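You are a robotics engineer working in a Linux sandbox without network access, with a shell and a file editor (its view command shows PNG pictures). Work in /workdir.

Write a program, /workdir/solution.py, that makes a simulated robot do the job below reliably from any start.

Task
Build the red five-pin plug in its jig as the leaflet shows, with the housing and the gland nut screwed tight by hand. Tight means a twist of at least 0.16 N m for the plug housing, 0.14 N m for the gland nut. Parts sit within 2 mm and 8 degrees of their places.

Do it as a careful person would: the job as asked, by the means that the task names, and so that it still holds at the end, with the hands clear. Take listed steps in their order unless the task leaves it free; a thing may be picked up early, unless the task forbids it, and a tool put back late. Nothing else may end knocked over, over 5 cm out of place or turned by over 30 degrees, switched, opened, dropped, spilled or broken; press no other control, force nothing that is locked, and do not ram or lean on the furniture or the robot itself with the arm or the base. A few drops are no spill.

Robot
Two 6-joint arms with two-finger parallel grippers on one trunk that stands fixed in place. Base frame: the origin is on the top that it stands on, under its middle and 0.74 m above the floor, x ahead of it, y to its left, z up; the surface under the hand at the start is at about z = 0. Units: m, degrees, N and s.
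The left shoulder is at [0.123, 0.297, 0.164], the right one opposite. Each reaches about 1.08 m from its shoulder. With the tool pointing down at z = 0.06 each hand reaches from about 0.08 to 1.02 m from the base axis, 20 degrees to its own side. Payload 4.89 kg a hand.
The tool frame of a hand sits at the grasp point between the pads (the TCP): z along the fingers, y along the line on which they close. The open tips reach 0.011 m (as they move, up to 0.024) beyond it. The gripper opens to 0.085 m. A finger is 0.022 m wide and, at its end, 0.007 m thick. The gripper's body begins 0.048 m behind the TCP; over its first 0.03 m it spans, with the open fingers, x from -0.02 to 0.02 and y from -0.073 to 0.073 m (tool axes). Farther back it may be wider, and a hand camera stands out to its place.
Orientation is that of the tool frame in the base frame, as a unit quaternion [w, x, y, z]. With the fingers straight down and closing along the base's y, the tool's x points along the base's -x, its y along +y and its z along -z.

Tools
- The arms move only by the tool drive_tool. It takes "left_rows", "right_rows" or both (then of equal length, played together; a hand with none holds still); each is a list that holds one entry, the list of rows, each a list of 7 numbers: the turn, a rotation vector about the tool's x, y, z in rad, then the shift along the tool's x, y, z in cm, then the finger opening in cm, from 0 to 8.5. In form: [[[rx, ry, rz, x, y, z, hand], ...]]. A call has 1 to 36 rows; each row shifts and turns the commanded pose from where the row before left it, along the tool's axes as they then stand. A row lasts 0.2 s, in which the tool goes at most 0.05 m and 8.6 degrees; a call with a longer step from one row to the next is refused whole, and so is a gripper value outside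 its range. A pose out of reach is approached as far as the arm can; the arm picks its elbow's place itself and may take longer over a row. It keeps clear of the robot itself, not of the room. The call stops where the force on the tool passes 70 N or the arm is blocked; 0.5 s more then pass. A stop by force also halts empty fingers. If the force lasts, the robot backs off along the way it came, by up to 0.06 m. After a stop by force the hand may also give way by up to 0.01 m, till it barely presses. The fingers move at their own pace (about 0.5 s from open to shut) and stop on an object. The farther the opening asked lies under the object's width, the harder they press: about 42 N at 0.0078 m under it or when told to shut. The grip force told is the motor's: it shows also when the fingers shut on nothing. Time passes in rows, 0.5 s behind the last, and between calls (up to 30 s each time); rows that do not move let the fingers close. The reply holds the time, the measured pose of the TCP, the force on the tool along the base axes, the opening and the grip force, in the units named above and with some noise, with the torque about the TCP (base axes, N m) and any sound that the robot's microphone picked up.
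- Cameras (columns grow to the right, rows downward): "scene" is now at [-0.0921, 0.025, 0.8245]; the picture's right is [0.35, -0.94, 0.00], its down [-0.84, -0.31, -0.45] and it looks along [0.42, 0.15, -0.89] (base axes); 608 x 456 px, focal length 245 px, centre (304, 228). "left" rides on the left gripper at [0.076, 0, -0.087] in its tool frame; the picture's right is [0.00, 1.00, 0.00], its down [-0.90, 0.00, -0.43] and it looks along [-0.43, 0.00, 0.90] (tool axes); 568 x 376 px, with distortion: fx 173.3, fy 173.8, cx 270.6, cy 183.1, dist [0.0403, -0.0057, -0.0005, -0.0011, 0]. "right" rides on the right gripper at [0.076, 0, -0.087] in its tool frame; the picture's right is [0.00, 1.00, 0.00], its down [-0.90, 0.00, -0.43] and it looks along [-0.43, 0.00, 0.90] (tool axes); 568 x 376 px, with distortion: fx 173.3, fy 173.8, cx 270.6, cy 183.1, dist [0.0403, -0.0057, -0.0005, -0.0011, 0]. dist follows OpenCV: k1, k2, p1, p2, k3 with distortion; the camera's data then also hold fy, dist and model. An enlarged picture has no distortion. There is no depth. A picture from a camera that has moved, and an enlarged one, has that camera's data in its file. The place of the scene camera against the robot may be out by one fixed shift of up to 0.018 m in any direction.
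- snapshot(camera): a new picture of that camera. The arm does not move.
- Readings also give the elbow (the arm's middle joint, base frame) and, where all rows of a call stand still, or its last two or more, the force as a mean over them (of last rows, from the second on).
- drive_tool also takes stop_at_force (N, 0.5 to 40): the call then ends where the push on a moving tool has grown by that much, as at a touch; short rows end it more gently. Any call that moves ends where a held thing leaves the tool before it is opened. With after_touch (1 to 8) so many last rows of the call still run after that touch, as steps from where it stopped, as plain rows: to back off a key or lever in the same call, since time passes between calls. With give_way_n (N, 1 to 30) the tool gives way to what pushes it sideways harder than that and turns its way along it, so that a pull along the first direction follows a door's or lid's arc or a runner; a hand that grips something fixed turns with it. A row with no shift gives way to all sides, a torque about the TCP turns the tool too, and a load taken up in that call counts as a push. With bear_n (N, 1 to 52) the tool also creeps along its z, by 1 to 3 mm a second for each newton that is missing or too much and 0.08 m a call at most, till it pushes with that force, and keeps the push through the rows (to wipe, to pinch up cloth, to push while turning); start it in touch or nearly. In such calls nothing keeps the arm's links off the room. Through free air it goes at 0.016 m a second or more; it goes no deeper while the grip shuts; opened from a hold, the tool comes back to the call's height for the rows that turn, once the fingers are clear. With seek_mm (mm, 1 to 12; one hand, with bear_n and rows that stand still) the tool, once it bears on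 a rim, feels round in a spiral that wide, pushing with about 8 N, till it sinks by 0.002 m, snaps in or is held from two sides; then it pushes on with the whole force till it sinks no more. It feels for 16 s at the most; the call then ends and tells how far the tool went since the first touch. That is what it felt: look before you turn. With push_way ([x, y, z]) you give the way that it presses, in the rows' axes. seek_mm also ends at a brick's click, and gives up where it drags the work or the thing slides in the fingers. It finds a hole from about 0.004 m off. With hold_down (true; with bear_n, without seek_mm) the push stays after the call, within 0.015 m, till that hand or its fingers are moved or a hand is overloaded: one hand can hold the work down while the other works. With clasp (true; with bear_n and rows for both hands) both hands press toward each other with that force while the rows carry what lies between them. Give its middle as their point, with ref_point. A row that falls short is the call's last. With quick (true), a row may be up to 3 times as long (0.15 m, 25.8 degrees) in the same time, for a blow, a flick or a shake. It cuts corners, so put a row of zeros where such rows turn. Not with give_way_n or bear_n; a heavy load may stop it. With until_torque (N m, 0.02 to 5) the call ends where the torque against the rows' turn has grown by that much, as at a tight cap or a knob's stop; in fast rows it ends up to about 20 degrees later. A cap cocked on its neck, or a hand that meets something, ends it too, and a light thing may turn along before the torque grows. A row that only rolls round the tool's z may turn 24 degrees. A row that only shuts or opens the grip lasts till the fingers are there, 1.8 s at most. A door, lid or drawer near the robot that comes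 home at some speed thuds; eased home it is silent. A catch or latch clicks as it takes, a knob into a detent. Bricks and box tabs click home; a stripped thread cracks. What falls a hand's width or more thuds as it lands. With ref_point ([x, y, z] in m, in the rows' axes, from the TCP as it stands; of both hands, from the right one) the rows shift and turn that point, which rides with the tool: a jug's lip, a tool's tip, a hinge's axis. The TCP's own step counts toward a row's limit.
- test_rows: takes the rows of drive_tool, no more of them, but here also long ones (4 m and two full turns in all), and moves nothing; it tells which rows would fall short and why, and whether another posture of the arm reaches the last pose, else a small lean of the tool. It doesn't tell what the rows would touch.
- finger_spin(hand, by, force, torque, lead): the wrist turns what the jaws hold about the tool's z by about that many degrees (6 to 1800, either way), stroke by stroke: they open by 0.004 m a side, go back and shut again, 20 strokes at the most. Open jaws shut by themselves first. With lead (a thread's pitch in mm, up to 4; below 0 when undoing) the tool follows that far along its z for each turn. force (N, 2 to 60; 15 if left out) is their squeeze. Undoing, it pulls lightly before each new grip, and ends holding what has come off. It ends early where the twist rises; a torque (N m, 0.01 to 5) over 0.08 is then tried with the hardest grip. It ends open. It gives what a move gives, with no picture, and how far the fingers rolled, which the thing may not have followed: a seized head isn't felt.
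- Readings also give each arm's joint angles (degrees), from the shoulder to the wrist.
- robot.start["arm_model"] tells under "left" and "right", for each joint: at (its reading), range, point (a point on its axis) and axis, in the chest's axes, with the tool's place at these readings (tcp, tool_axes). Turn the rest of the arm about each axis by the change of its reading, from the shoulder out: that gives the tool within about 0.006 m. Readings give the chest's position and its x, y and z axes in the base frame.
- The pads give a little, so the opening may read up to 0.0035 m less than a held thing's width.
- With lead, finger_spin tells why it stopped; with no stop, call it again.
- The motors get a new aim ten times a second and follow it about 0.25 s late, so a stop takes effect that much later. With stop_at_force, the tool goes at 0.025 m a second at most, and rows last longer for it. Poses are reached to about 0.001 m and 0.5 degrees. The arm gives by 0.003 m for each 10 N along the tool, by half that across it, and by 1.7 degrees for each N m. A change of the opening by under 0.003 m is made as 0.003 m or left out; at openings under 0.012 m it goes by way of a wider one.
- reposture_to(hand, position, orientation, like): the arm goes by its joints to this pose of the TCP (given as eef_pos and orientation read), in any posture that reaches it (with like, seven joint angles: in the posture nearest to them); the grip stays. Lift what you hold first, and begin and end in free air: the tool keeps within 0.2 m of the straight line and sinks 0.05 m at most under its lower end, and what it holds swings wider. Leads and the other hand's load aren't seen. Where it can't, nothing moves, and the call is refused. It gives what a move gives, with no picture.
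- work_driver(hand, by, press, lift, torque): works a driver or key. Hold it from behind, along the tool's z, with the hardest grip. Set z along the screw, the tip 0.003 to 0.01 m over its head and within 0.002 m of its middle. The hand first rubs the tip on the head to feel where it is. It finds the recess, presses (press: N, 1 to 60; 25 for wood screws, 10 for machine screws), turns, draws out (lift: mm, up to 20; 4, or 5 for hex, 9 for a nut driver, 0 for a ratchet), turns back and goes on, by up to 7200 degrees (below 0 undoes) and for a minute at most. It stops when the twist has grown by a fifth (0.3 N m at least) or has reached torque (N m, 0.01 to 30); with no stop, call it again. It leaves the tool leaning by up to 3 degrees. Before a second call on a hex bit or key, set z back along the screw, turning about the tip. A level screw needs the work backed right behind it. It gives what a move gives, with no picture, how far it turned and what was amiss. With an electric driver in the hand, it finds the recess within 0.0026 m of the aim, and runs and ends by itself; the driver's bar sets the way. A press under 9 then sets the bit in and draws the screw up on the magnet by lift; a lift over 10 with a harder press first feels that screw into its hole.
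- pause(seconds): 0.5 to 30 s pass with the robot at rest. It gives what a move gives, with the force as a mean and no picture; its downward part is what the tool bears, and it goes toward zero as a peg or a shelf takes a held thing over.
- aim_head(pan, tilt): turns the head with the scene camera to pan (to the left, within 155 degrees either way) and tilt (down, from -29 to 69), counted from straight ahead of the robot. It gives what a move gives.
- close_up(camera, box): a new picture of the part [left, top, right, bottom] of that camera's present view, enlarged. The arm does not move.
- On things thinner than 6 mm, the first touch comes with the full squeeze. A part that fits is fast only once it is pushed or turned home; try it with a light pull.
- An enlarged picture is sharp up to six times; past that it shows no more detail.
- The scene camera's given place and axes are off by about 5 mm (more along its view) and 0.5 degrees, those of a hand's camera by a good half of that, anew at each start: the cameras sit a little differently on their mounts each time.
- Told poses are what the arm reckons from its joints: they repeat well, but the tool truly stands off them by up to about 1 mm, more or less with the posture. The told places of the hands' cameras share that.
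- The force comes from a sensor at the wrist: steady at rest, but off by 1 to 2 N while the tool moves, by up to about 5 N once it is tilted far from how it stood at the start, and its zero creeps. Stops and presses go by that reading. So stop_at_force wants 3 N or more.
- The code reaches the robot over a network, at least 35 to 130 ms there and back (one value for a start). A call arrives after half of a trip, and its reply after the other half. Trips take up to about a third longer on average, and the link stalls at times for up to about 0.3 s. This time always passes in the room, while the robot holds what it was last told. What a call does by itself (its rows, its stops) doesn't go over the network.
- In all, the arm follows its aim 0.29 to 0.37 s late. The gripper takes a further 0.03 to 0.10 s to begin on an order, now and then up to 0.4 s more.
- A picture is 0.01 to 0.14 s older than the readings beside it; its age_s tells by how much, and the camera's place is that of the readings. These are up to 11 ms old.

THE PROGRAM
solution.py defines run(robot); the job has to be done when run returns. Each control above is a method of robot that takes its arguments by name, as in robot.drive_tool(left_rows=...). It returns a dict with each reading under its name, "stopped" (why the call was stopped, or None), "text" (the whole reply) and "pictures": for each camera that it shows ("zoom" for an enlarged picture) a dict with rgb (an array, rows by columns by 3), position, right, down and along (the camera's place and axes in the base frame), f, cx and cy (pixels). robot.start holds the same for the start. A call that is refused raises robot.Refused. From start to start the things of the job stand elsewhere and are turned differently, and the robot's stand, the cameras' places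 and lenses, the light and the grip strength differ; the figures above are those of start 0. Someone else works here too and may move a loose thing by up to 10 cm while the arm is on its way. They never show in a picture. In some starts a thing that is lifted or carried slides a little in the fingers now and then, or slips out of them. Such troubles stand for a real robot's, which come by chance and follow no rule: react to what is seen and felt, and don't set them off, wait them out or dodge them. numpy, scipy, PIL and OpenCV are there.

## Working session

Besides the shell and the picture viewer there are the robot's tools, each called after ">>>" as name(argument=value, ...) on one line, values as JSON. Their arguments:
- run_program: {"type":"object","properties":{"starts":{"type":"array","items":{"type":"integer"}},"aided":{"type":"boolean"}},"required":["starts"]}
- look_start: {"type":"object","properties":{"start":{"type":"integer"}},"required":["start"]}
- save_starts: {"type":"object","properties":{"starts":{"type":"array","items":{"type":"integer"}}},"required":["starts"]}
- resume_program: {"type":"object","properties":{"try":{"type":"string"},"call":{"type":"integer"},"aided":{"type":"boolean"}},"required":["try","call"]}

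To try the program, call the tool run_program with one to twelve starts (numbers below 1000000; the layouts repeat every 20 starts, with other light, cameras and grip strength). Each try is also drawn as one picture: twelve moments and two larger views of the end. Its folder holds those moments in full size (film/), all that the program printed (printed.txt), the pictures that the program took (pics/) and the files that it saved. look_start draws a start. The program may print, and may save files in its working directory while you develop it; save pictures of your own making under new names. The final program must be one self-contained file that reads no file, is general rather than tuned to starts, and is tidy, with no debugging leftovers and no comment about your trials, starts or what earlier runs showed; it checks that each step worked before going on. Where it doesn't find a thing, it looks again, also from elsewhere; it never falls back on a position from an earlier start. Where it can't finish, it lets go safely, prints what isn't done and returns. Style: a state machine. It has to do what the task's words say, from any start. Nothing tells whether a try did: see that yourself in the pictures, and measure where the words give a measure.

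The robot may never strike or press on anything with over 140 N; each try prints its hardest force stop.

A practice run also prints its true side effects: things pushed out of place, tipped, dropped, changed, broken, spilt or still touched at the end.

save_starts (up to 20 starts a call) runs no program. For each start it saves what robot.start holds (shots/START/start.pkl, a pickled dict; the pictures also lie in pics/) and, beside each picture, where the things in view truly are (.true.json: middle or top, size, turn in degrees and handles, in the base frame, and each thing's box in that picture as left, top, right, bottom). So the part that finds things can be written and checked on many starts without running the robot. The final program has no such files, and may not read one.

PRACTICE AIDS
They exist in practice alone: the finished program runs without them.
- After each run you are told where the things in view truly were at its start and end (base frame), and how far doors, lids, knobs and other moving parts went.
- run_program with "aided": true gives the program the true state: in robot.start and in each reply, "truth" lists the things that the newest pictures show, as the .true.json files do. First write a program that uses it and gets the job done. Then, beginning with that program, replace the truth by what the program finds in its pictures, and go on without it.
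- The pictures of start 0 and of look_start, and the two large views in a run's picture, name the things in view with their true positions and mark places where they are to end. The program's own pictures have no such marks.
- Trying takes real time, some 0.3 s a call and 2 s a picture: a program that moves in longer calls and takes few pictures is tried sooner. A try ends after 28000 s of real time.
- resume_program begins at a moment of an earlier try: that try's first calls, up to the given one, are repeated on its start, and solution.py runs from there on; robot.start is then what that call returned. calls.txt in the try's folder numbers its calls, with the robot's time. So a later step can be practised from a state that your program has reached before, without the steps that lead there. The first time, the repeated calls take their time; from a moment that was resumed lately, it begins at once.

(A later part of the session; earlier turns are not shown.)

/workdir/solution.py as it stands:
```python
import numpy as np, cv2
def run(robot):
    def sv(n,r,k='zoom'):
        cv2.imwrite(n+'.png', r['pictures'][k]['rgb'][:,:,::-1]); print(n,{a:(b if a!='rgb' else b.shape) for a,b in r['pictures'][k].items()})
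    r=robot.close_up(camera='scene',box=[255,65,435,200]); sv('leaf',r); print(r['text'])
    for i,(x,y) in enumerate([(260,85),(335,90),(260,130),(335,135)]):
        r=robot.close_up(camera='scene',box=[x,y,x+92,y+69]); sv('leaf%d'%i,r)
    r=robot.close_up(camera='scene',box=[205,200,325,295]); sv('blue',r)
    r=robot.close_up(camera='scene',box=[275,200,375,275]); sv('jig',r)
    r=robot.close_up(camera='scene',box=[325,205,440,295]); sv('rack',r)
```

View /workdir/v.png

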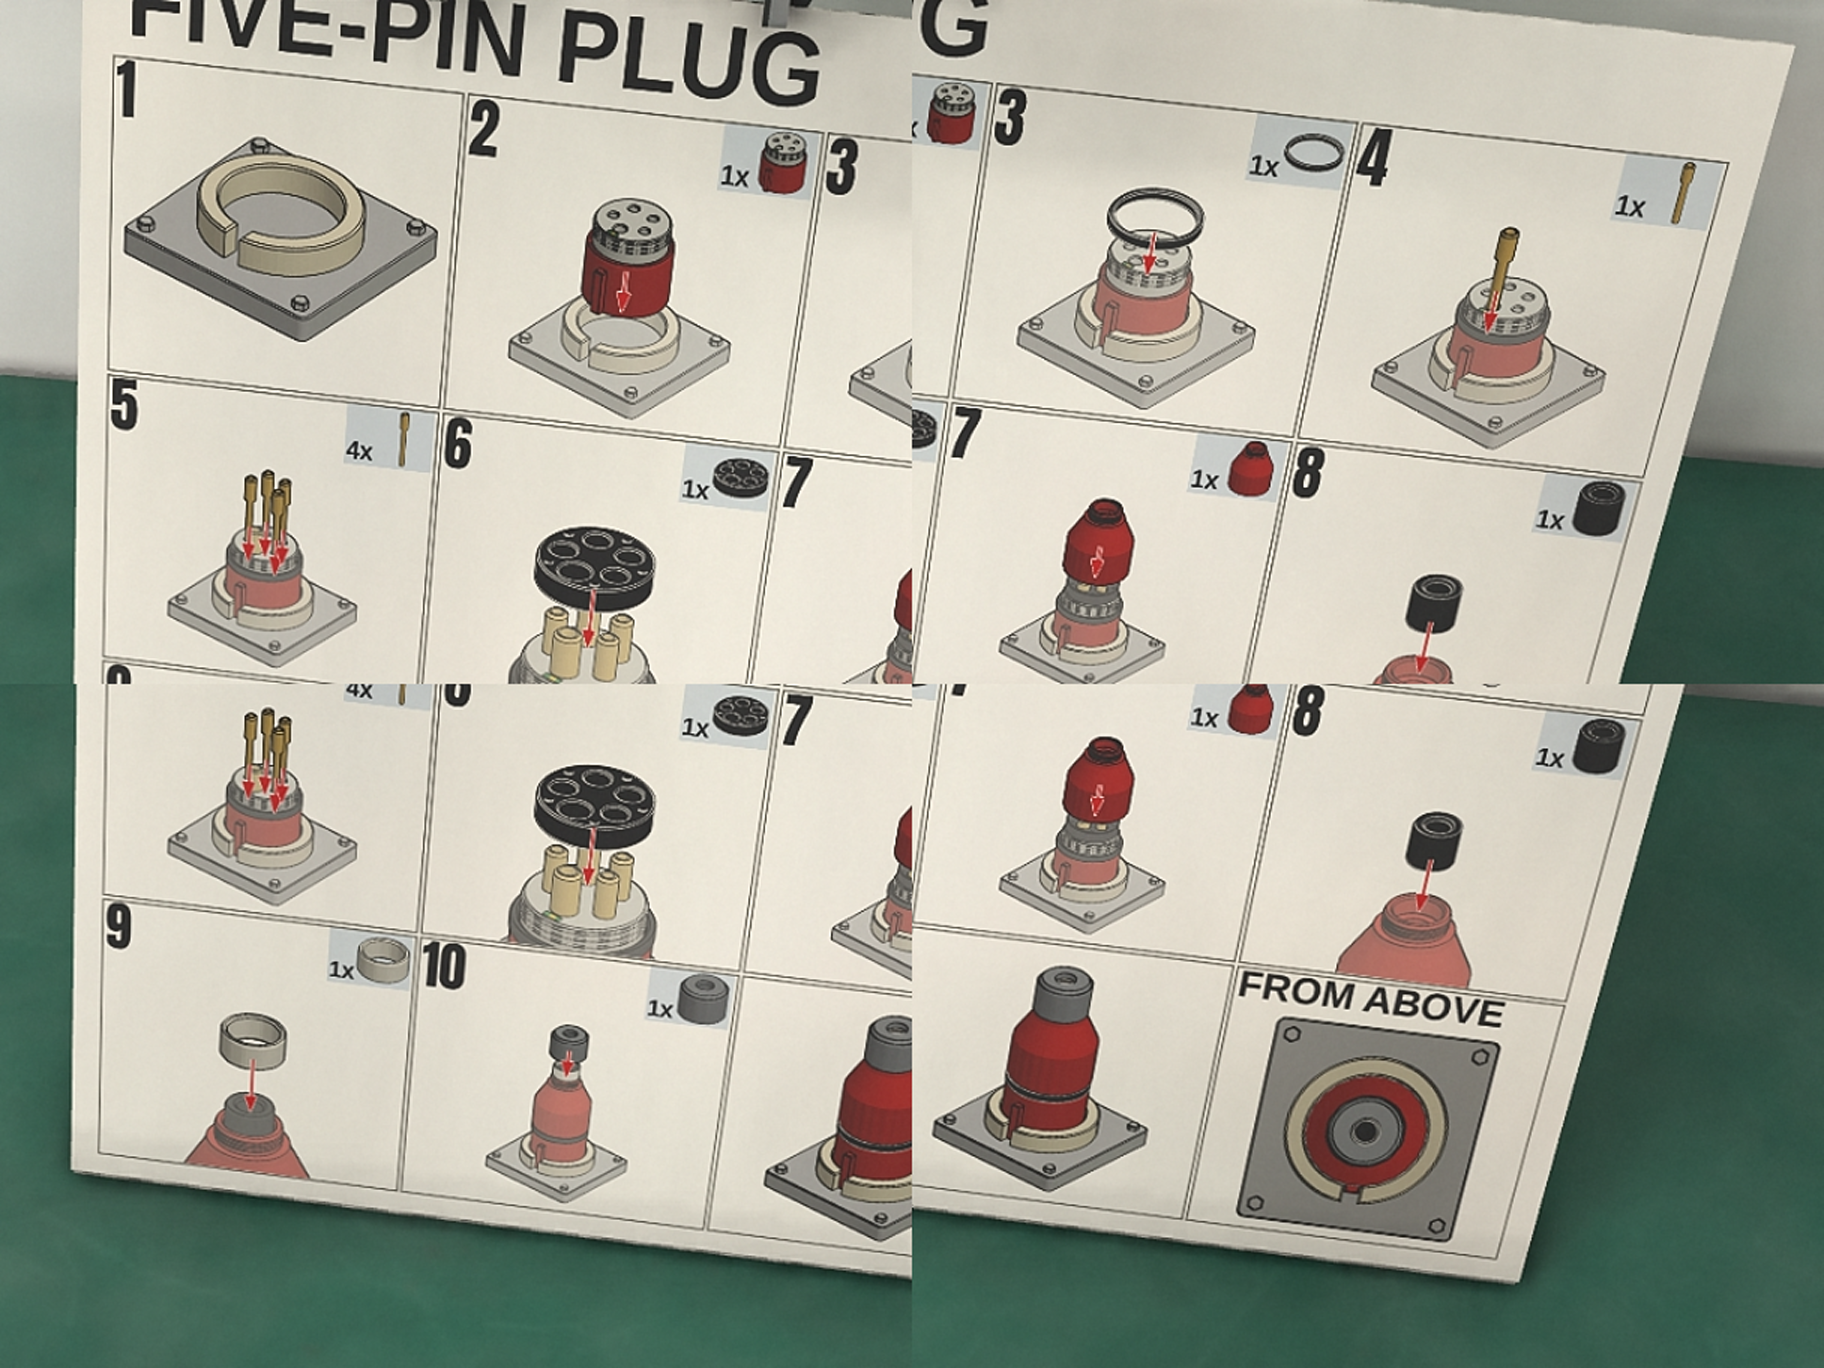

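View /workdir/v2.png

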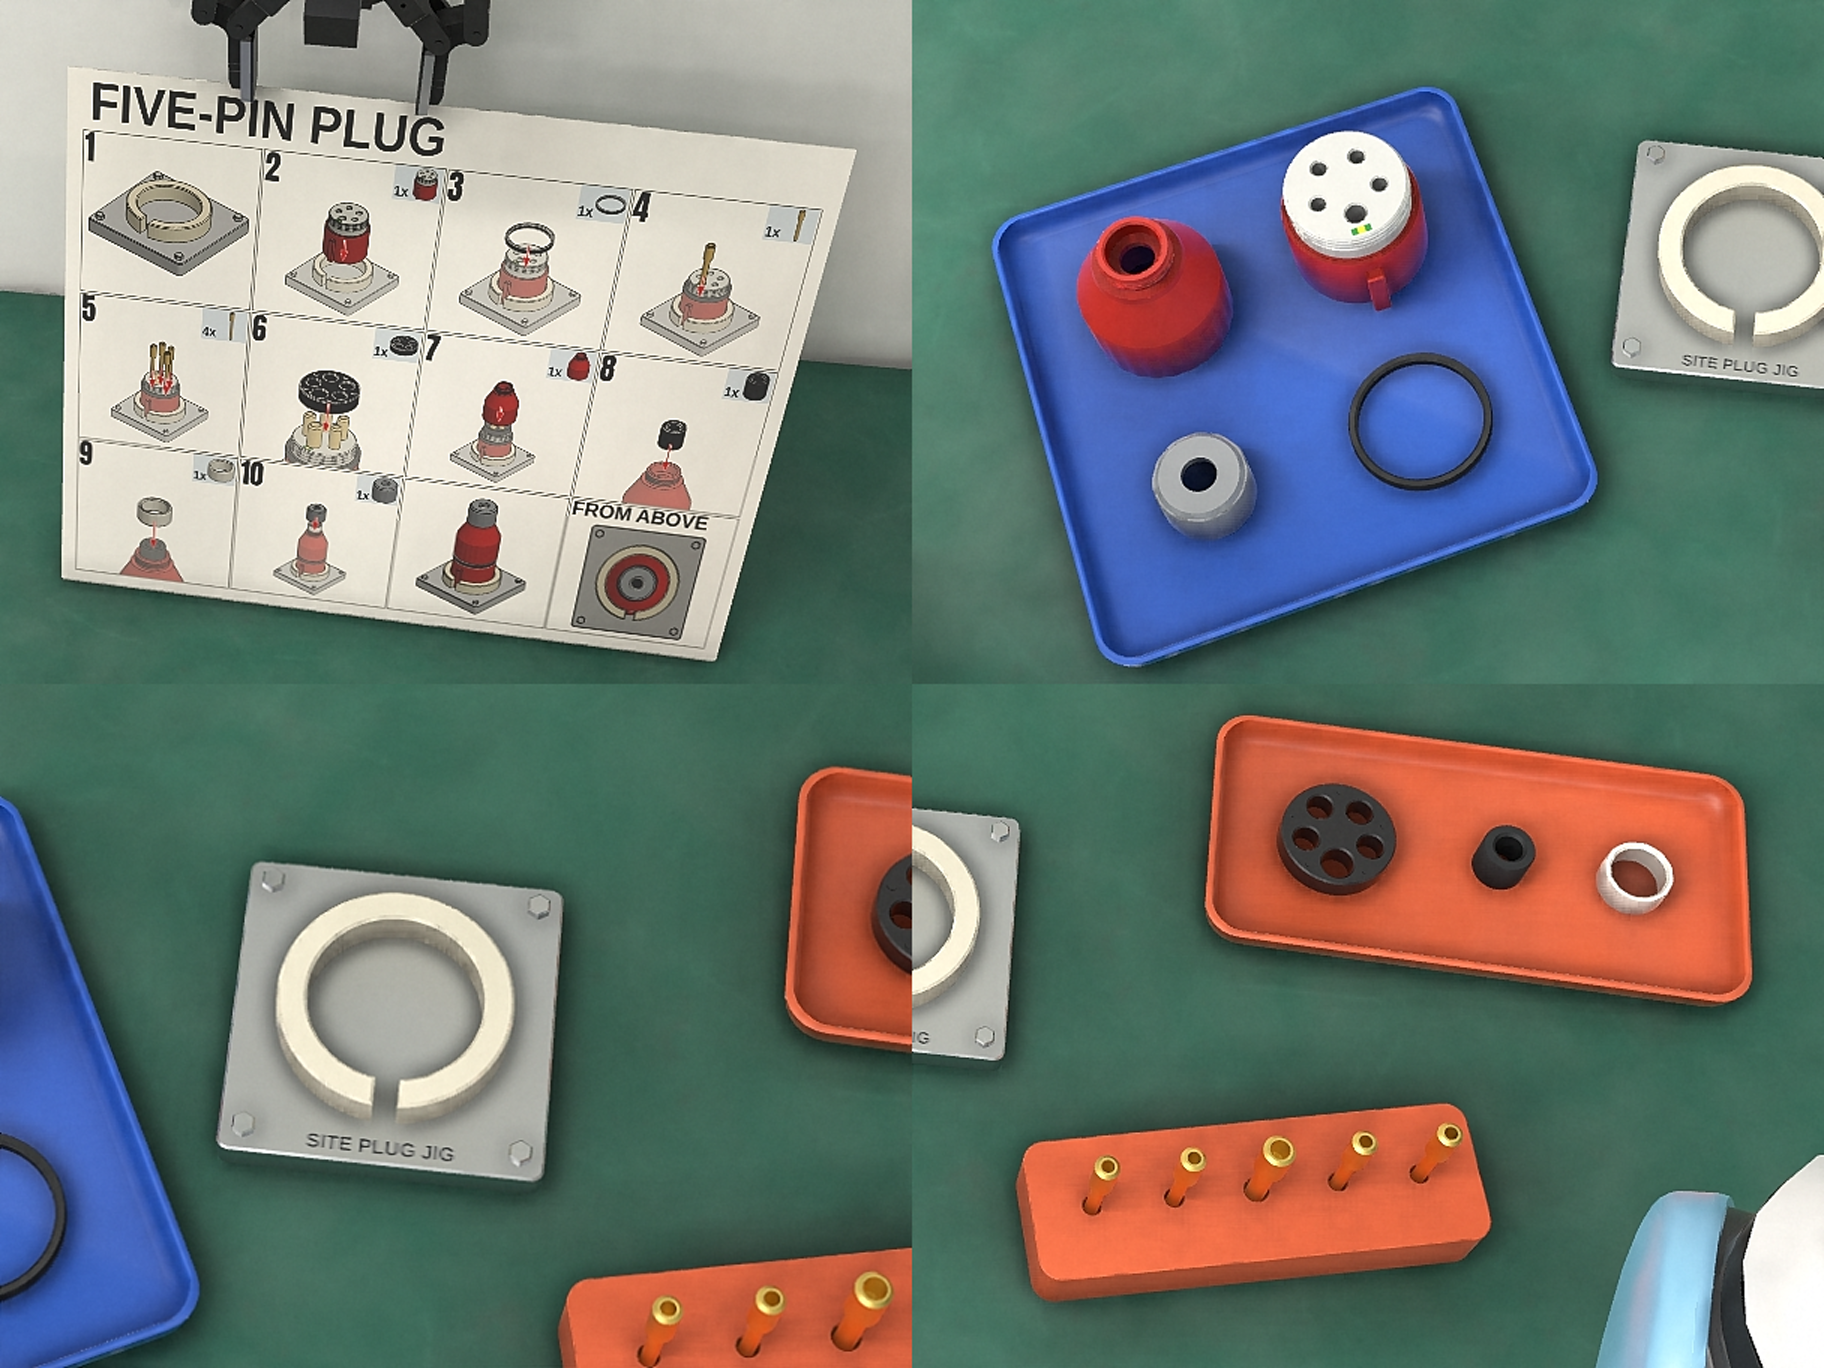

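```bash
mkdir -p /workdir/dev; cd /workdir/dev; cat > lib0.py <<'E'
import numpy as np, cv2, pickle, time, os
from scipy.spatial.transform import Rotation as Rot
np.set_printoptions(precision=4,suppress=True,linewidth=150)
DOWN=np.array([[-1.,0,0],[0,1,0],[0,0,-1]])
def Rz(d): return Rot.from_euler('z',d,degrees=True).as_matrix()
def Ry(d): return Rot.from_euler('y',d,degrees=True).as_matrix()
def Rx(d): return Rot.from_euler('x',d,degrees=True).as_matrix()
def down(yaw=0,pitch=0): return Rz(yaw)@Ry(pitch)@DOWN
def q2R(q): return Rot.from_quat([q[1],q[2],q[3],q[0]]).as_matrix()
class B:
    def __init__(s,robot):
        s.robot=robot; s.last=robot.start; s.gap={h:min(.085,robot.start[h+'_finger_gap']) for h in('left','right')}; s.n=0
    def pose(s,h): return np.array(s.last[h+'_eef_pos']),q2R(s.last[h+'_orientation'])
    def rows(s,h,p,R,gap=None,step=.04,turn=8,n=None):
        p0,R0=s.pose(h)
        if R is None: R=R0
        if gap is not None: s.gap[h]=gap
        rv=Rot.from_matrix(R0.T@R).as_rotvec(); d=np.asarray(p)-p0
        if n is None: n=max(1,int(np.ceil(max(np.linalg.norm(d)/step,np.degrees(np.linalg.norm(rv))/turn))))
        out=[];Rc=R0
        for i in range(n):
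            out.append([*map(float,rv/n),*map(float,Rc.T@d/n*100),float(s.gap[h]*100)]); Rc=Rc@Rot.from_rotvec(rv/n).as_matrix()
        return out
    def drive(s,h,rows,**k):
        for i in range(0,len(rows),36):
            s.last=s.robot.drive_tool(**{h+'_rows':[rows[i:i+36]]},**k)
        return s.last
    def still(s,h,n): return [[0,0,0,0,0,0,float(s.gap[h]*100)] for _ in range(n)]
    def move(s,h,p,R=None,gap=None,step=.04,turn=8,n=None,still=0,**k):
        r=s.drive(h,s.rows(h,p,R,gap,step,turn,n)+s.still(h,still),**k)
        q,Q=s.pose(h)
        print('move',h,np.array(p),'err mm',(q-p)*1000,'deg',None if R is None else np.degrees(Rot.from_matrix(Q@R.T).as_rotvec()),'F',r[h+'_wrist_force'],'gap',r[h+'_finger_gap'],r['stopped'])
        return r
    def save(s,name,pic,h=None):
        pic=dict(pic)
        if h in('left','right'): pic['tcp'],pic['R']=s.pose(h)
        pickle.dump(pic,open(name+'.pkl','wb')); cv2.imwrite(name+'.png',pic['rgb'][:,:,::-1])
    def snap(s,cam,name=None):
        r=s.robot.snapshot(camera=cam); pic=r['pictures'][cam]
        if name: s.save(name,pic,cam)
        return pic
    def zoom(s,cam,pt,size,name=None):
        if cam=='scene': c=s.robot.start['pictures']['scene']; C=c['position'];A=np.array([c['right'],c['down'],c['along']])
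        else:
            c=s.robot.start['pictures'][cam]; p,R=s.pose(cam); C=p+R@[.076,0,-.087]; A=np.array([[0,1,0],[-.903,0,-.43],[-.43,0,.903]])@R.T
        v=A@(np.array(pt)-C); u=c['f']*v[:2]/v[2]+[c['cx'],c['cy']]
        H,W=c['rgb'].shape[:2]; hh=max(H/12,c['f']*size/v[2]/2); hw=hh*W/H
        r=s.robot.close_up(camera=cam,box=[int(round(x)) for x in (u[0]-hw,u[1]-hh,u[0]+hw,u[1]+hh)]); pic=r['pictures']['zoom']
        if name: s.save(name,pic,cam)
        return pic
E
cat > e1.py <<'E'
def run(robot):
    b=B(robot)
    print(os.getcwd(), os.path.exists('/workdir/dev/lib0.py'))
    print(robot.start['truth'])
    for h in('left','right'):
        p,R=b.pose(h); t=time.time(); r=b.move(h,[p[0],p[1],.36],down()); print(time.time()-t, list(r), list(r['pictures'])); 
    print(r['text'])
    b.move('left',[.33,.3,.36],down()); b.move('right',[.33,-.3,.36],down())
    b.move('left',[.30,.161,.12],down())
    t=time.time(); p=b.snap('left','a0'); print(time.time()-t, {k:v for k,v in p.items() if k!='rgb'})
    t=time.time(); p=b.zoom('left',[.292,.161,.04],.09,'shroud0'); print(time.time()-t, {k:v for k,v in p.items() if k!='rgb'})
    for yaw in (0,90,180):
        b.move('left',np.array([.292,.161,.10])+Rz(yaw)@[.0,0,0],down(-yaw))
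        b.zoom('left',[.292,.161,.04],.09,'shroud_%d'%yaw)
        print(b.last['left_joint angles'])
    b.move('left',[.292,.161,.10],down(-90))
    b.move('left',[.253,.236,.11],down(0)); b.zoom('left',[.253,.236,.05],.09,'housing0')
    b.move('left',[.253+.06,.236,.11],down(0)); b.zoom('left',[.253,.236,.06],.07,'housing1')
    b.move('left',[.218+.02,.124,.09],down(0)); b.zoom('left',[.218,.124,.007],.08,'gasket0')
    b.move('left',[.178+.02,.202,.09],down(0)); b.zoom('left',[.178,.202,.02],.06,'nut0')
    b.move('left',[.30,.0,.08],down(0)); b.zoom('left',[.30,.0,.02],.12,'jig0'); b.snap('left','a1')
    b.move('left',[.30,.25,.25],down(0))
    b.move('right',[.358+.02,-.177,.06],down(0)); b.zoom('right',[.358,-.177,.01],.06,'ret0')
    b.move('right',[.355,-.242,.06],down(0)); b.zoom('right',[.355,-.242,.013],.04,'seal0')
    b.move('right',[.354,-.294,.06],down(0)); b.zoom('right',[.354,-.294,.01],.04,'ring0')
    b.move('right',[.3,-.2,.12],down(0))
    b.move('right',[.202+.02,-.145,.10],down(0)); b.zoom('right',[.202,-.145,.05],.06,'pin0'); b.snap('right','a2')
    print(b.last['truth'])
E
cat lib0.py e1.py > ../solution.py
```

```text
(no output)
```

>>> run_program(starts=[2], aided=true)

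```text
start 2: the program ran to its end; ended at 42 s after 36 calls; force stops 0; side effects: none; picture: runs/003_start2/film.png
truly, at the start (base frame, m): plug shroud middle [0.292, 0.161, 0.031], turned -63.0 degrees; pin retainer middle [0.358, -0.177, 0.01], turned -92.0 degrees; gasket middle [0.218, 0.124, 0.007], turned -63.0 degrees; cable seal middle [0.355, -0.242, 0.013], turned -92.0 degrees; clamp ring middle [0.354, -0.294, 0.01], turned -92.0 degrees; thick earth pin middle [0.202, -0.145, 0.038], turned -78.0 degrees; plug housing middle [0.253, 0.236, 0.036], turned -63.0 degrees; gland nut middle [0.178, 0.202, 0.017], turned -63.0 degrees; five-pin plug leaflet middle [0.579, -0.029, 0.133], turned -92.0 degrees; tower leaflet middle [0.614, -0.78, 0.133], turned -90.0 degrees
truly, at the end (base frame, m): plug shroud middle [0.292, 0.161, 0.031], turned -63.0 degrees; pin retainer middle [0.358, -0.177, 0.01], turned -92.0 degrees; gasket middle [0.218, 0.124, 0.007], turned -63.0 degrees; cable seal middle [0.355, -0.242, 0.013], turned -92.0 degrees; clamp ring middle [0.354, -0.294, 0.01], turned -92.0 degrees; thick earth pin middle [0.202, -0.145, 0.038], turned -78.0 degrees; thin pin middle [0.189, -0.086, 0.038], turned -78.0 degrees; thin pin middle [0.196, -0.115, 0.038], turned -78.0 degrees; thin pin middle [0.208, -0.174, 0.038], turned -78.0 degrees; thin pin middle [0.215, -0.203, 0.038], turned -78.0 degrees; plug housing middle [0.253, 0.236, 0.036], turned -63.0 degrees; gland nut middle [0.178, 0.202, 0.017], turned -63.0 degrees; pin holder middle [0.202, -0.145, 0.014], turned -78.0 degrees; gland tray middle [0.356, -0.232, 0.007], turned -92.0 degrees; housing tray middle [0.236, 0.181, 0.007], turned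 -63.0 degrees; five-pin plug leaflet middle [0.579, -0.029, 0.133], turned -92.0 degrees
 0.354 -0.294  0.06 ] err mm [-0.2 -0.2  0.7] deg [-0.4584  0.1146  0.1146] F [1.3, 0.6, -0.2] gap 0.0851 None
move right [ 0.3  -0.2   0.12] err mm [ 0.2  0.4 -0.3] deg [-0.2292  0.      0.1146] F [0.3, 0.6, 0.8] gap 0.0851 None
move right [ 0.222 -0.145  0.1  ] err mm [ 0.1  0.1 -0.1] deg [ 0.1146 -0.1146 -0.3438] F [0.3, 1.2, 0.3] gap 0.0851 None
[{'name': 'plug shroud', 'centre': [0.292, 0.161, 0.031], 'size': [0.056, 0.06, 0.053], 'yaw': -63.0, 'tilt': 0, 'foot_top_z': [0.004, 0.057]}, {'name': 'pin retainer', 'centre': [0.358, -0.177, 0.01], 'size': [0.045, 0.045, 0.012], 'yaw': -92.0, 'tilt': 0, 'foot_top_z': [0.004, 0.016]}, {'name': 'gasket', 'centre': [0.218, 0.124, 0.007], 'size': [0.057, 0.057, 0.006], 'yaw': -63.0, 'tilt': 0, 'foot_top_z': [0.004, 0.01]}, {'name': 'cable seal', 'centre': [0.355, -0.242, 0.013], 'size': [0.021, 0.021, 0.018], 'yaw': -92.0, 'tilt': 0, 'foot_top_z': [0.004, 0.022]}, {'name': 'clamp ring', 'centre': [0.354, -0.294, 0.01], 'size': [0.027, 0.027, 0.012], 'yaw': -92.0, 'tilt': 0, 'foot_top_z': [0.004, 0.016]}, {'name': 'thick earth pin', 'centre': [0.202, -0.145, 0.038], 'size': [0.011, 0.011, 0.067], 'yaw': -78.0, 'tilt': 0, 'foot_top_z': [0.004, 0.071]}, {'name': 'thin pin', 'centre': [0.189, -0.086, 0.038], 'size': [0.009, 0.009, 0.067], 'yaw': -78.0, 'tilt': 0, 'foot_top_z': [0.004, 0.071]}, {'name': 'thin pin', 'centre': [0.196, -0.115, 0.038], 'size': [0.009, 0.009, 0.067], 'yaw': -78.0, 'tilt': 0, 'foot_top_z': [0.004, 0.071]}, {'name': 'thin pin', 'centre': [0.208, -0.174, 0.038], 'size': [0.009, 0.009, 0.067], 'yaw': -78.0, 'tilt': 0, 'foot_top_z': [0.004, 0.071]}, {'name': 'plug housing', 'centre': [0.253, 0.236, 0.036], 'size': [0.057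, 0.057, 0.063], 'yaw': -63.0, 'tilt': 0, 'foot_top_z': [0.004, 0.067]}, {'name': 'gland nut', 'centre': [0.178, 0.202, 0.017], 'size': [0.037, 0.037, 0.025], 'yaw': -63.0, 'tilt': 0, 'foot_top_z': [0.004, 0.029]}, {'name': 'pin holder', 'centre': [0.202, -0.145, 0.014], 'size': [0.164, 0.052, 0.028], 'yaw': -78.0, 'tilt': 0, 'foot_top_z': [0.0, 0.028]}, {'name': 'gland tray', 'centre': [0.356, -0.232, 0.007], 'size': [0.21, 0.1, 0.014], 'yaw': -92.0, 'tilt': 0, 'foot_top_z': [0.0, 0.014]}, {'name': 'housing tray', 'centre': [0.236, 0.181, 0.007], 'size': [0.2, 0.2, 0.014], 'yaw': -63.0, 'tilt': 0, 'foot_top_z': [0.0, 0.014]}, {'name': 'five-pin plug leaflet', 'centre': [0.579, -0.029, 0.133], 'size': [0.42, 0.193, 0.265], 'yaw': -92.0, 'tilt': 0, 'foot_top_z': [0.0, 0.265]}]
```

```bash
cd /workdir; cat > dev/tile.py <<'E'
import sys,cv2,numpy as np
# usage: tile.py cols scale files...
cols=int(sys.argv[1]); sc=float(sys.argv[2]); fs=sys.argv[3:]
g=[cv2.imread(f) for f in fs]
H,W=g[0].shape[:2]
out=[]
for f,i in zip(fs,g):
    k=min(W/i.shape[1],H/i.shape[0])*sc
    i=cv2.resize(i,None,fx=k,fy=k,interpolation=cv2.INTER_CUBIC if k>1 else cv2.INTER_AREA)
    c=np.zeros((int(H*sc)+2,int(W*sc)+2,3),np.uint8); c[:i.shape[0],:i.shape[1]]=i
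    cv2.putText(c,f.split('/')[-1][:-4],(4,14),0,.45,(0,255,255),1); out.append(c)
while len(out)%cols: out.append(out[0]*0)
cv2.imwrite('/workdir/v.png',np.vstack([np.hstack(out[i:i+cols]) for i in range(0,len(out),cols)]))
E
cd runs/003_start2; cut -c1-420 printed.txt | grep -v "^\[{" | head -70; python3 ../../dev/tile.py 3 1 shroud0.png shroud_0.png shroud_90.png housing0.png housing1.png gasket0.png nut0.png jig0.png ret0.png seal0.png ring0.png pin0.png; ls pics | wc -l
```

```text
/workdir/runs/003_start2 True
move left [0.6296 0.0336 0.36  ] err mm [-0.1  0.2 -0.1] deg [-0.1146 -0.1146  0.    ] F [0.1, 0.3, -0.7] gap 0.0851 None
1.2843127250671387 ['stopped', 'text', 'time_s', 'left_eef_pos', 'left_orientation', 'left_wrist_force', 'left_torque', 'left_finger_gap', 'left_gripper_force', 'left_joint angles', 'left_elbow', 'right_eef_pos', 'right_orientation', 'right_wrist_force', 'right_torque', 'right_finger_gap', 'right_gripper_force', 'right_joint angles', 'right_elbow', "left joints allow a turn about the tool's z of", 'chest position', '
move right [ 0.6529 -0.428   0.36  ] err mm [-0.3  0.3  0.2] deg [-0.1146 -0.1146  0.    ] F [0.1, 0.0, 0.2] gap 0.0851 None
1.1234893798828125 ['stopped', 'text', 'time_s', 'left_eef_pos', 'left_orientation', 'left_wrist_force', 'left_torque', 'left_finger_gap', 'left_gripper_force', 'left_joint angles', 'left_elbow', 'right_eef_pos', 'right_orientation', 'right_wrist_force', 'right_torque', 'right_finger_gap', 'right_gripper_force', 'right_joint angles', 'right_elbow', "right joints allow a turn about the tool's z of", 'chest position', 
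time_s: 2.5
left_eef_pos: [0.6295, 0.0337, 0.36]
left_orientation: [0.0, 0.0, 1.0, 0.0]
left_wrist_force: [0.3, 0.3, -0.5]
left_torque: [-0.06, 0.06, -0.01]
left_finger_gap: 0.0851
left_gripper_force: 0.1
left_joint angles: [22.9, 26.1, 0.0, 55.6, 81.7, 90.0, 22.9]
left_elbow: [0.2289, 0.341, 0.5461]
right_eef_pos: [0.6526, -0.4277, 0.3602]
right_orientation: [0.001, 0.0, 1.0, -0.001]
right_wrist_force: [0.1, 0.0, 0.2]
right_torque: [0.01, 0.01, -0.01]
right_finger_gap: 0.0851
right_gripper_force: 0.0
right_joint angles: [-13.8, 11.6, 0.0, 75.3, 87.0, 90.0, -13.8]
right_elbow: [0.1452, -0.4338, 0.5799]
right joints allow a turn about the tool's z of: [190.0, -160.0]
chest position: [0.0002, -0.0, 0.1641]
chest axes: [[1.0, 0.0, 0.0], [0.0, 1.0, 0.0], [0.0, 0.0, 1.0]]
head pan, tilt: [6.2, 63.9]
move left [0.33 0.3  0.36] err mm [-0.3 -0.8  0.1] deg [-0.2292 -0.2292  0.    ] F [0.5, 0.4, -0.3] gap 0.0851 None
move right [ 0.33 -0.3   0.36] err mm [-0.4 -0.3  1.3] deg [-0.1146 -0.3438  0.    ] F [1.2, 0.1, 0.4] gap 0.0851 None
move left [0.3   0.161 0.12 ] err mm [-0.1  1.3 -0.3] deg [0.1146 0.1146 0.    ] F [0.1, 1.3, 0.0] gap 0.0851 None
1.195540428161621 {'position': array([0.224 , 0.1627, 0.206 ]), 'right': array([-0.0009,  1.    ,  0.001 ]), 'down': array([0.9033, 0.0004, 0.4291]), 'along': array([ 0.4291,  0.0013, -0.9033]), 'f': 173.3, 'cx': 270.6, 'cy': 183.1, 'fy': 173.8, 'dist': array([ 0.0403, -0.0057, -0.0005, -0.0011,  0.    ]), 'model': 'radial', 'age_s': 0.038}
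0.8496866226196289 {'position': array([0.224 , 0.1628, 0.2059]), 'right': array([-0.0009,  1.    , -0.0001]), 'down': array([0.9031, 0.0009, 0.4294]), 'along': array([ 0.4294,  0.0003, -0.9031]), 'f': 754.3, 'cx': 288.2, 'cy': 229.5, 'age_s': 0.025}
move left [0.292 0.161 0.1  ] err mm [ 0.  -0.2  0.1] deg [0. 0. 0.] F [-0.1, 1.0, 0.4] gap 0.0851 None
[25.5, -12.4, 0.0, 139.6, 127.2, 90.0, 25.5]
move left [0.292 0.161 0.1  ] err mm [ 0.1 -0.2  0. ] deg [-0.081  0.081 -0.   ] F [0.5, 1.3, 0.4] gap 0.0851 None
[25.4, -12.4, 0.0, 139.5, 127.1, 89.9, -64.6]
move left [0.292 0.161 0.1  ] err mm [-0.1 -0.4 -0.4] deg [ 0.     -0.1146 -0.2292] F [0.6, 1.1, -0.3] gap 0.0851 None
[25.6, -12.4, 0.0, 139.7, 127.4, 90.0, -154.6]
move left [0.292 0.161 0.1  ] err mm [-0.2 -0.4  0. ] deg [ 0.     -0.1621  0.3242] F [0.4, 1.1, -0.2] gap 0.0851 None
move left [0.253 0.236 0.11 ] err mm [ 1.   0.2 -0.6] deg [-0.1146 -0.2292 -0.2292] F [0.4, 0.7, 0.1] gap 0.0851 None
move left [0.313 0.236 0.11 ] err mm [-0.2 -0.2 -0.2] deg [-0.1146  0.4584  0.2292] F [0.1, 0.7, -0.1] gap 0.0851 None
move left [0.238 0.124 0.09 ] err mm [-0.6 -0.1  0. ] deg [ 0.3438 -0.2292 -0.2292] F [0.4, 1.0, -0.4] gap 0.0851 None
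move left [0.198 0.202 0.09 ] err mm [ 0.  0. -1.] deg [-0.2292  0.3438  0.2292] F [-0.4, 0.6, -0.2] gap 0.0851 None
move left [0.3  0.   0.08] err mm [-0.7 -0.1  0.6] deg [ 0.1146  0.     -0.2292] F [0.2, 1.3, -0.5] gap 0.0851 None
move left [0.3  0.25 0.25] err mm [-0.9  0.1 -0.2] deg [-0.1146 -0.4584  0.2292] F [0.1, 0.6, -0.7] gap 0.0851 None
move right [ 0.378 -0.177  0.06 ] err mm [-1.3  0.4 -1. ] deg [0.     0.3438 0.    ] F [0.8, 0.3, -0.4] gap 0.0851 None
move right [ 0.355 -0.242  0.06 ] err mm [-0.1 -0.2  0.1] deg [ 0.4584 -0.2292  0.    ] F [0.0, 0.7, 0.2] gap 0.0851 None
move right [ 0.354 -0.294  0.06 ] err mm [-0.2 -0.2  0.7] deg [-0.4584  0.1146  0.1146] F [1.3, 0.6, -0.2] gap 0.0851 None
move right [ 0.3  -0.2   0.12] err mm [ 0.2  0.4 -0.3] deg [-0.2292  0.      0.1146] F [0.3, 0.6, 0.8] gap 0.0851 None
move right [ 0.222 -0.145  0.1  ] err mm [ 0.1  0.1 -0.1] deg [ 0.1146 -0.1146 -0.3438] F [0.3, 1.2, 0.3] gap 0.0851 None
38
```

View /workdir/v.png

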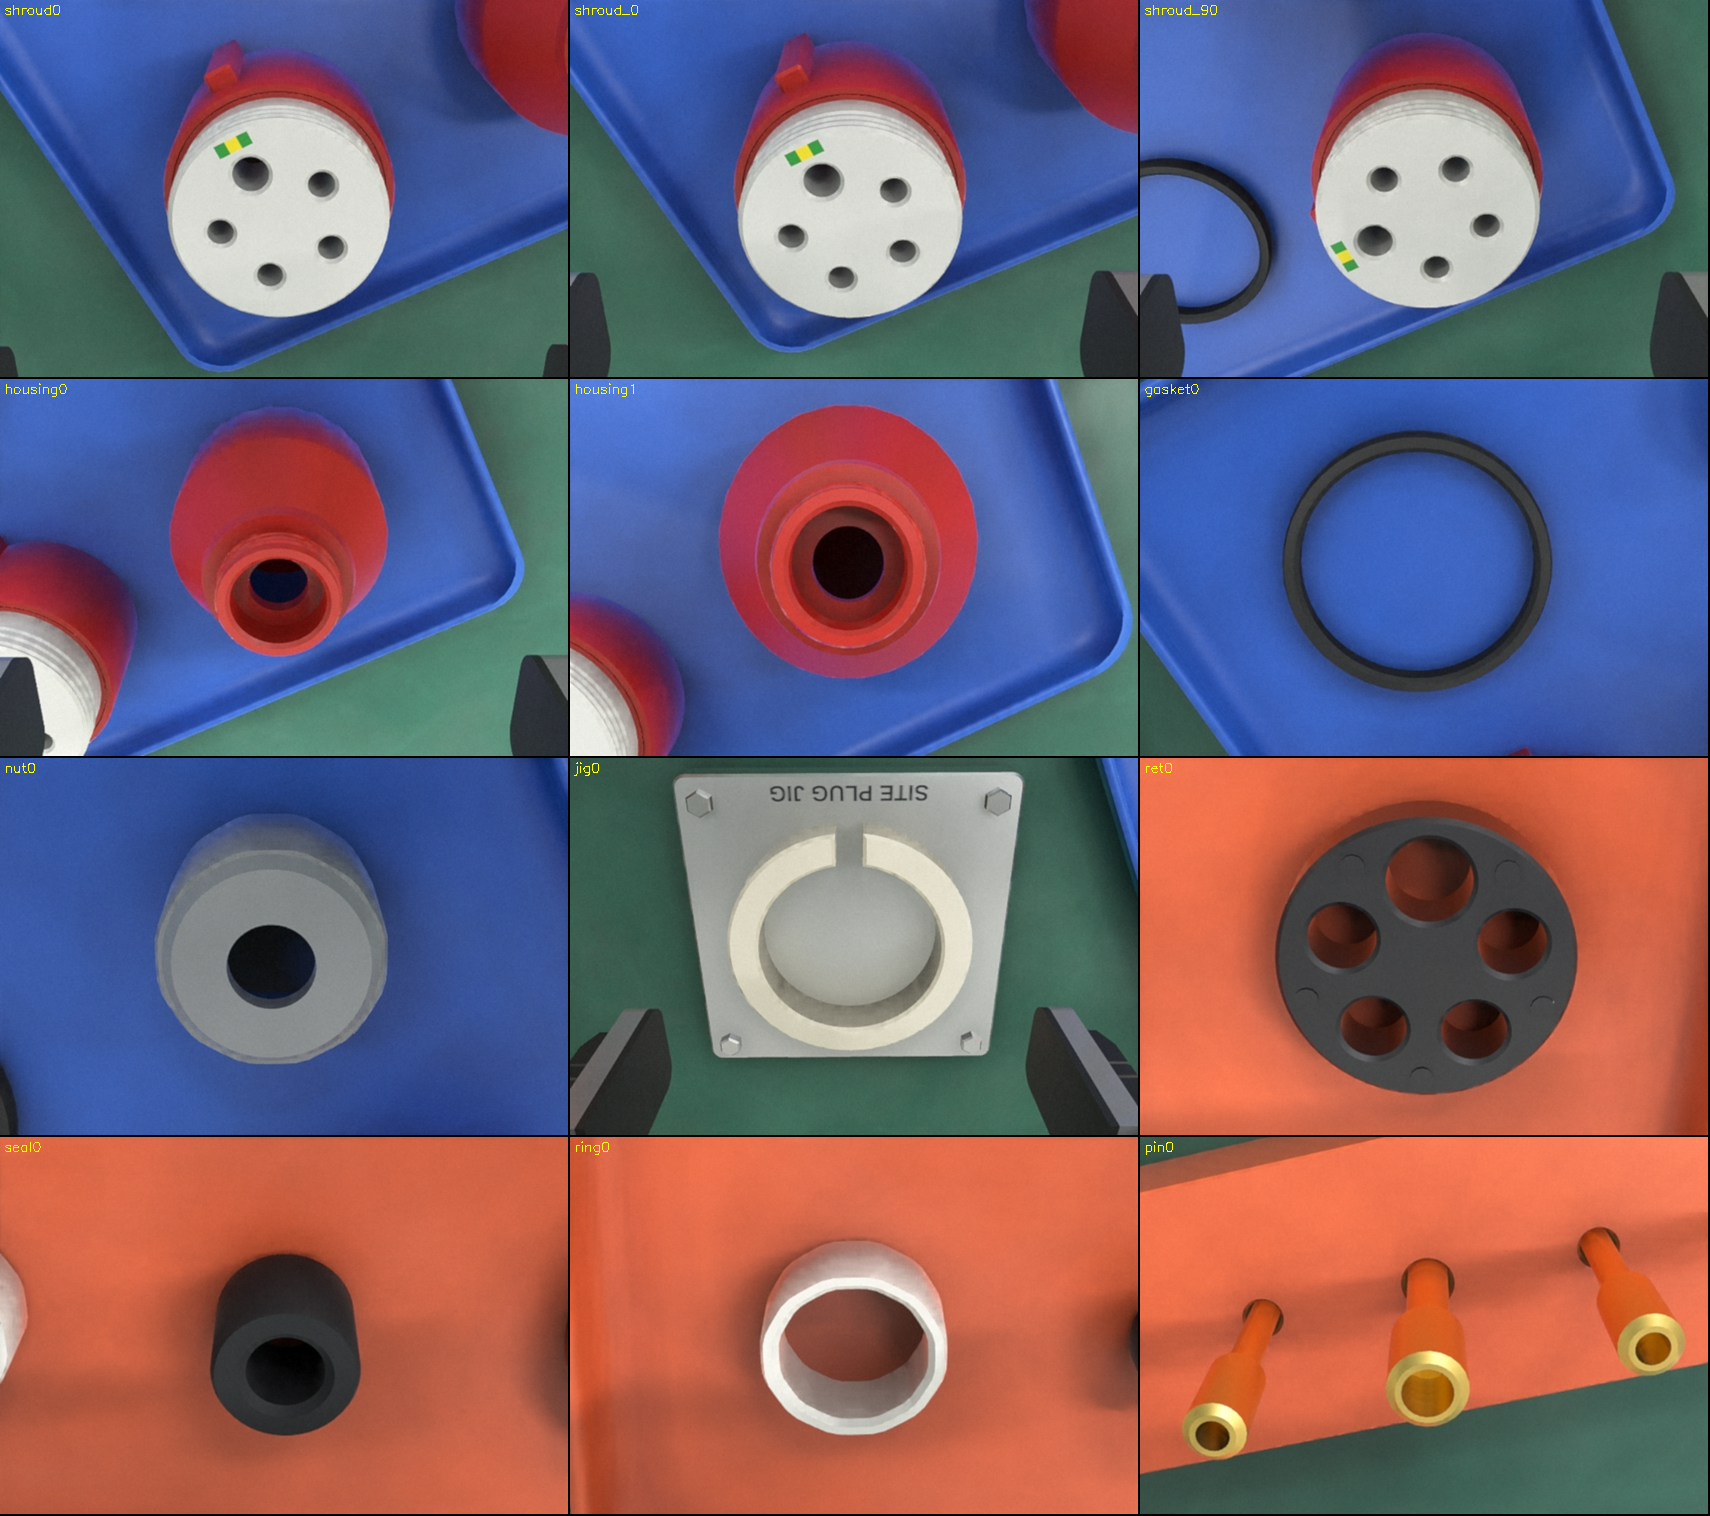

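```bash
cd /workdir/dev; cat > e2.py <<'E'
def run(robot):
    b=B(robot)
    for h in('left','right'):
        p,R=b.pose(h); r=b.move(h,[p[0],p[1],.36],down())
    print(type(r['pictures']), list(r['pictures']))
    b.move('left',[.33,.3,.36],down()); b.move('right',[.33,-.3,.36],down())
    b.move('left',[.30,.161,.12],down())
    def pr(t,r): print(t,r['time_s'],r['left_eef_pos'],r['left_orientation'],r['left_wrist_force'],r['left_torque'],r['left_joint angles'])
    for i in range(3): pr('pause',robot.pause(seconds=.5))
    for i in range(3): pr('still',b.drive('left',b.still('left',2)))
    for i in range(4): pr('x-.2',b.drive('left',[[0,0,0,.02,0,0,8.5]]))
    for i in range(4): pr('y+.2',b.drive('left',[[0,0,0,0,.02,0,8.5]]))
    for i in range(3): pr('y-.5',b.drive('left',[[0,0,0,0,-.05,0,8.5]]))
    for i in range(3): pr('y+1',b.drive('left',[[0,0,0,0,.1,0,8.5]]))
    for i in range(3): pr('rx+.2deg',b.drive('left',[[.0035,0,0,0,0,0,8.5]]))
    for i in range(3):
        r=robot.snapshot(camera='left'); print(list(r), r['text'])
    for st in (0,2,4):
        b.move('left',[.33,.1,.12],down(),still=st); pr('p',robot.pause(seconds=1))
        b.move('left',[.28,.161,.16],down(),still=st);  pr('p',robot.pause(seconds=1))
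    J=np.array([.30,0,.025])
    for h,park in(('left',[.3,.3,.25]),('right',[.3,-.3,.25])):
        k=0
        for yaw,off,z,pitch in [(0,.06,.07,0),(0,0,.07,0),(0,.03,.13,0),(80,0,.07,0),(80,.06,.07,0),(-80,0,.07,0),(-80,.06,.07,0),(-140 if h=='left' else 140,0,.07,0),(0,0,.08,-25),(0,0,.08,20)]:
            b.move(h,J*[1,1,0]+Rz(yaw)@[off,0,z],down(yaw,pitch),still=3)
            b.zoom(h,J,.11,'cal_%s%d'%(h,k)); k+=1
        b.move(h,park,down())
E
cat lib0.py e2.py > ../solution.py
```

```text
(no output)
```

>>> run_program(starts=[2])

```text
start 2: the program ran to its end; ended at 119 s after 85 calls; force stops 0; side effects: none; picture: runs/004_start2/film.png
truly, at the start (base frame, m): plug shroud middle [0.292, 0.161, 0.031], turned -63.0 degrees; pin retainer middle [0.358, -0.177, 0.01], turned -92.0 degrees; gasket middle [0.218, 0.124, 0.007], turned -63.0 degrees; cable seal middle [0.355, -0.242, 0.013], turned -92.0 degrees; clamp ring middle [0.354, -0.294, 0.01], turned -92.0 degrees; thick earth pin middle [0.202, -0.145, 0.038], turned -78.0 degrees; plug housing middle [0.253, 0.236, 0.036], turned -63.0 degrees; gland nut middle [0.178, 0.202, 0.017], turned -63.0 degrees; five-pin plug leaflet middle [0.579, -0.029, 0.133], turned -92.0 degrees; tower leaflet middle [0.614, -0.78, 0.133], turned -90.0 degrees
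truly, at the end (base frame, m): plug shroud middle [0.292, 0.161, 0.031], turned -63.0 degrees; pin retainer middle [0.358, -0.177, 0.01], turned -92.0 degrees; gasket middle [0.218, 0.124, 0.007], turned -63.0 degrees; cable seal middle [0.355, -0.242, 0.013], turned -92.0 degrees; clamp ring middle [0.354, -0.294, 0.01], turned -92.0 degrees; thick earth pin middle [0.202, -0.145, 0.038], turned -78.0 degrees; thin pin middle [0.189, -0.086, 0.038], turned -78.0 degrees; thin pin middle [0.196, -0.115, 0.038], turned -78.0 degrees; thin pin middle [0.208, -0.174, 0.038], turned -78.0 degrees; thin pin middle [0.215, -0.203, 0.038], turned -78.0 degrees; plug housing middle [0.253, 0.236, 0.036], turned -63.0 degrees; gland nut middle [0.178, 0.202, 0.017], turned -63.0 degrees; gland tray middle [0.356, -0.232, 0.007], turned -92.0 degrees; housing tray middle [0.236, 0.181, 0.007], turned -63.0 degrees; pin holder middle [0.202, -0.145, 0.014], turned -78.0 degrees; scorched tier middle [0.38, -0.54, 0.021], turned -90.0 degrees

move left [0.3  0.   0.07] err mm [ 0.  -0.4  0. ] deg [0.     0.2292 0.    ] F [0.9, 0.9, -0.1] gap 0.0851 None
move left [0.33 0.   0.13] err mm [-0.3  0.   0.3] deg [ 0.1146 -0.2292  0.    ] F [0.0, 0.7, -1.2] gap 0.0851 None
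move left [0.3  0.   0.07] err mm [-0.1  0.3  0. ] deg [0.     0.     0.1834] F [0.2, 1.0, 0.4] gap 0.0851 None
move left [0.3104 0.0591 0.07  ] err mm [0.4811 0.1115 0.1   ] deg [0.     0.     0.1834] F [0.1, 0.3, -0.5] gap 0.0851 None
move left [0.3  0.   0.07] err mm [-0.6 -0.2 -0.2] deg [ 0.1473  0.1756 -0.1834] F [0.6, 1.6, -0.2] gap 0.0851 None
move left [ 0.3104 -0.0591  0.07  ] err mm [-0.3189  0.3885  0.    ] deg [-0.2492  0.0595 -0.0219] F [-0.3, 0.8, -0.5] gap 0.0851 None
move left [0.3  0.   0.07] err mm [ 0.7 -0.2  0. ] deg [ 0.2153  0.0784 -0.3764] F [0.2, 0.2, -0.2] gap 0.0851 None
move left [0.3  0.   0.08] err mm [-0.1 -0.2  0.3] deg [-0.2732 -0.4055  0.1741] F [-1.0, 1.5, -0.1] gap 0.0851 None
move left [0.3  0.   0.08] err mm [ 0.  -0.1 -0.1] deg [ 0.3385  0.0359 -0.0597] F [0.0, 0.8, -0.6] gap 0.0851 None
move left [0.3  0.3  0.25] err mm [ 0.1  0.7 -1.7] deg [-0.3438  0.3438  0.2292] F [-0.2, 0.2, -1.1] gap 0.0851 None
move right [0.36 0.   0.07] err mm [-1.7  0.2 -0.3] deg [-0.1146  0.2292  0.    ] F [0.1, -0.7, -0.1] gap 0.0851 None
move right [0.3  0.   0.07] err mm [-0.2 -0.2  0. ] deg [0.2292 0.     0.    ] F [1.3, -0.2, 0.4] gap 0.0851 None
move right [0.33 0.   0.13] err mm [ 0.3  0.2 -0.2] deg [0.2292 0.     0.    ] F [0.2, 0.4, 0.3] gap 0.0851 None
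move right [0.3  0.   0.07] err mm [-0.5 -0.1  0.2] deg [-0.2492 -0.0595 -0.1395] F [1.2, 0.2, 0.4] gap 0.0851 None
move right [0.3104 0.0591 0.07  ] err mm [-0.2189  0.0115  0.7   ] deg [0.     0.     0.3448] F [0.6, -0.6, 0.5] gap 0.0851 None
move right [0.3  0.   0.07] err mm [ 0.4  0.1 -0.2] deg [ 0.0878 -0.0737 -0.1834] F [0.6, 1.1, 0.1] gap 0.0851 None
move right [ 0.3104 -0.0591  0.07  ] err mm [-0.7189 -0.1115  0.7   ] deg [ 0.0878 -0.0737 -0.1834] F [0.8, 1.1, 0.2] gap 0.0851 None
move right [0.3  0.   0.07] err mm [  6.6 -36.4   0.5] deg [ 0.129   0.3544 84.7725] F [1.2, -0.3, -0.1] gap 0.0851 None
move right [0.3  0.   0.08] err mm [ 0.2 -0.1  0.2] deg [ 0.2237 -0.1819  0.0496] F [1.7, 1.7, -0.3] gap 0.0851 None
move right [0.3  0.   0.08] err mm [ 0.7 -0.1  0.4] deg [-0.2058 -0.077   0.1526] F [-0.1, -0.5, 0.6] gap 0.0851 None
move right [ 0.3  -0.3   0.25] err mm [-1.2 -0.2 -1.3] deg [ 0.1146  0.     -0.2292] F [-0.1, 0.3, 0.8] gap 0.0851 None
```

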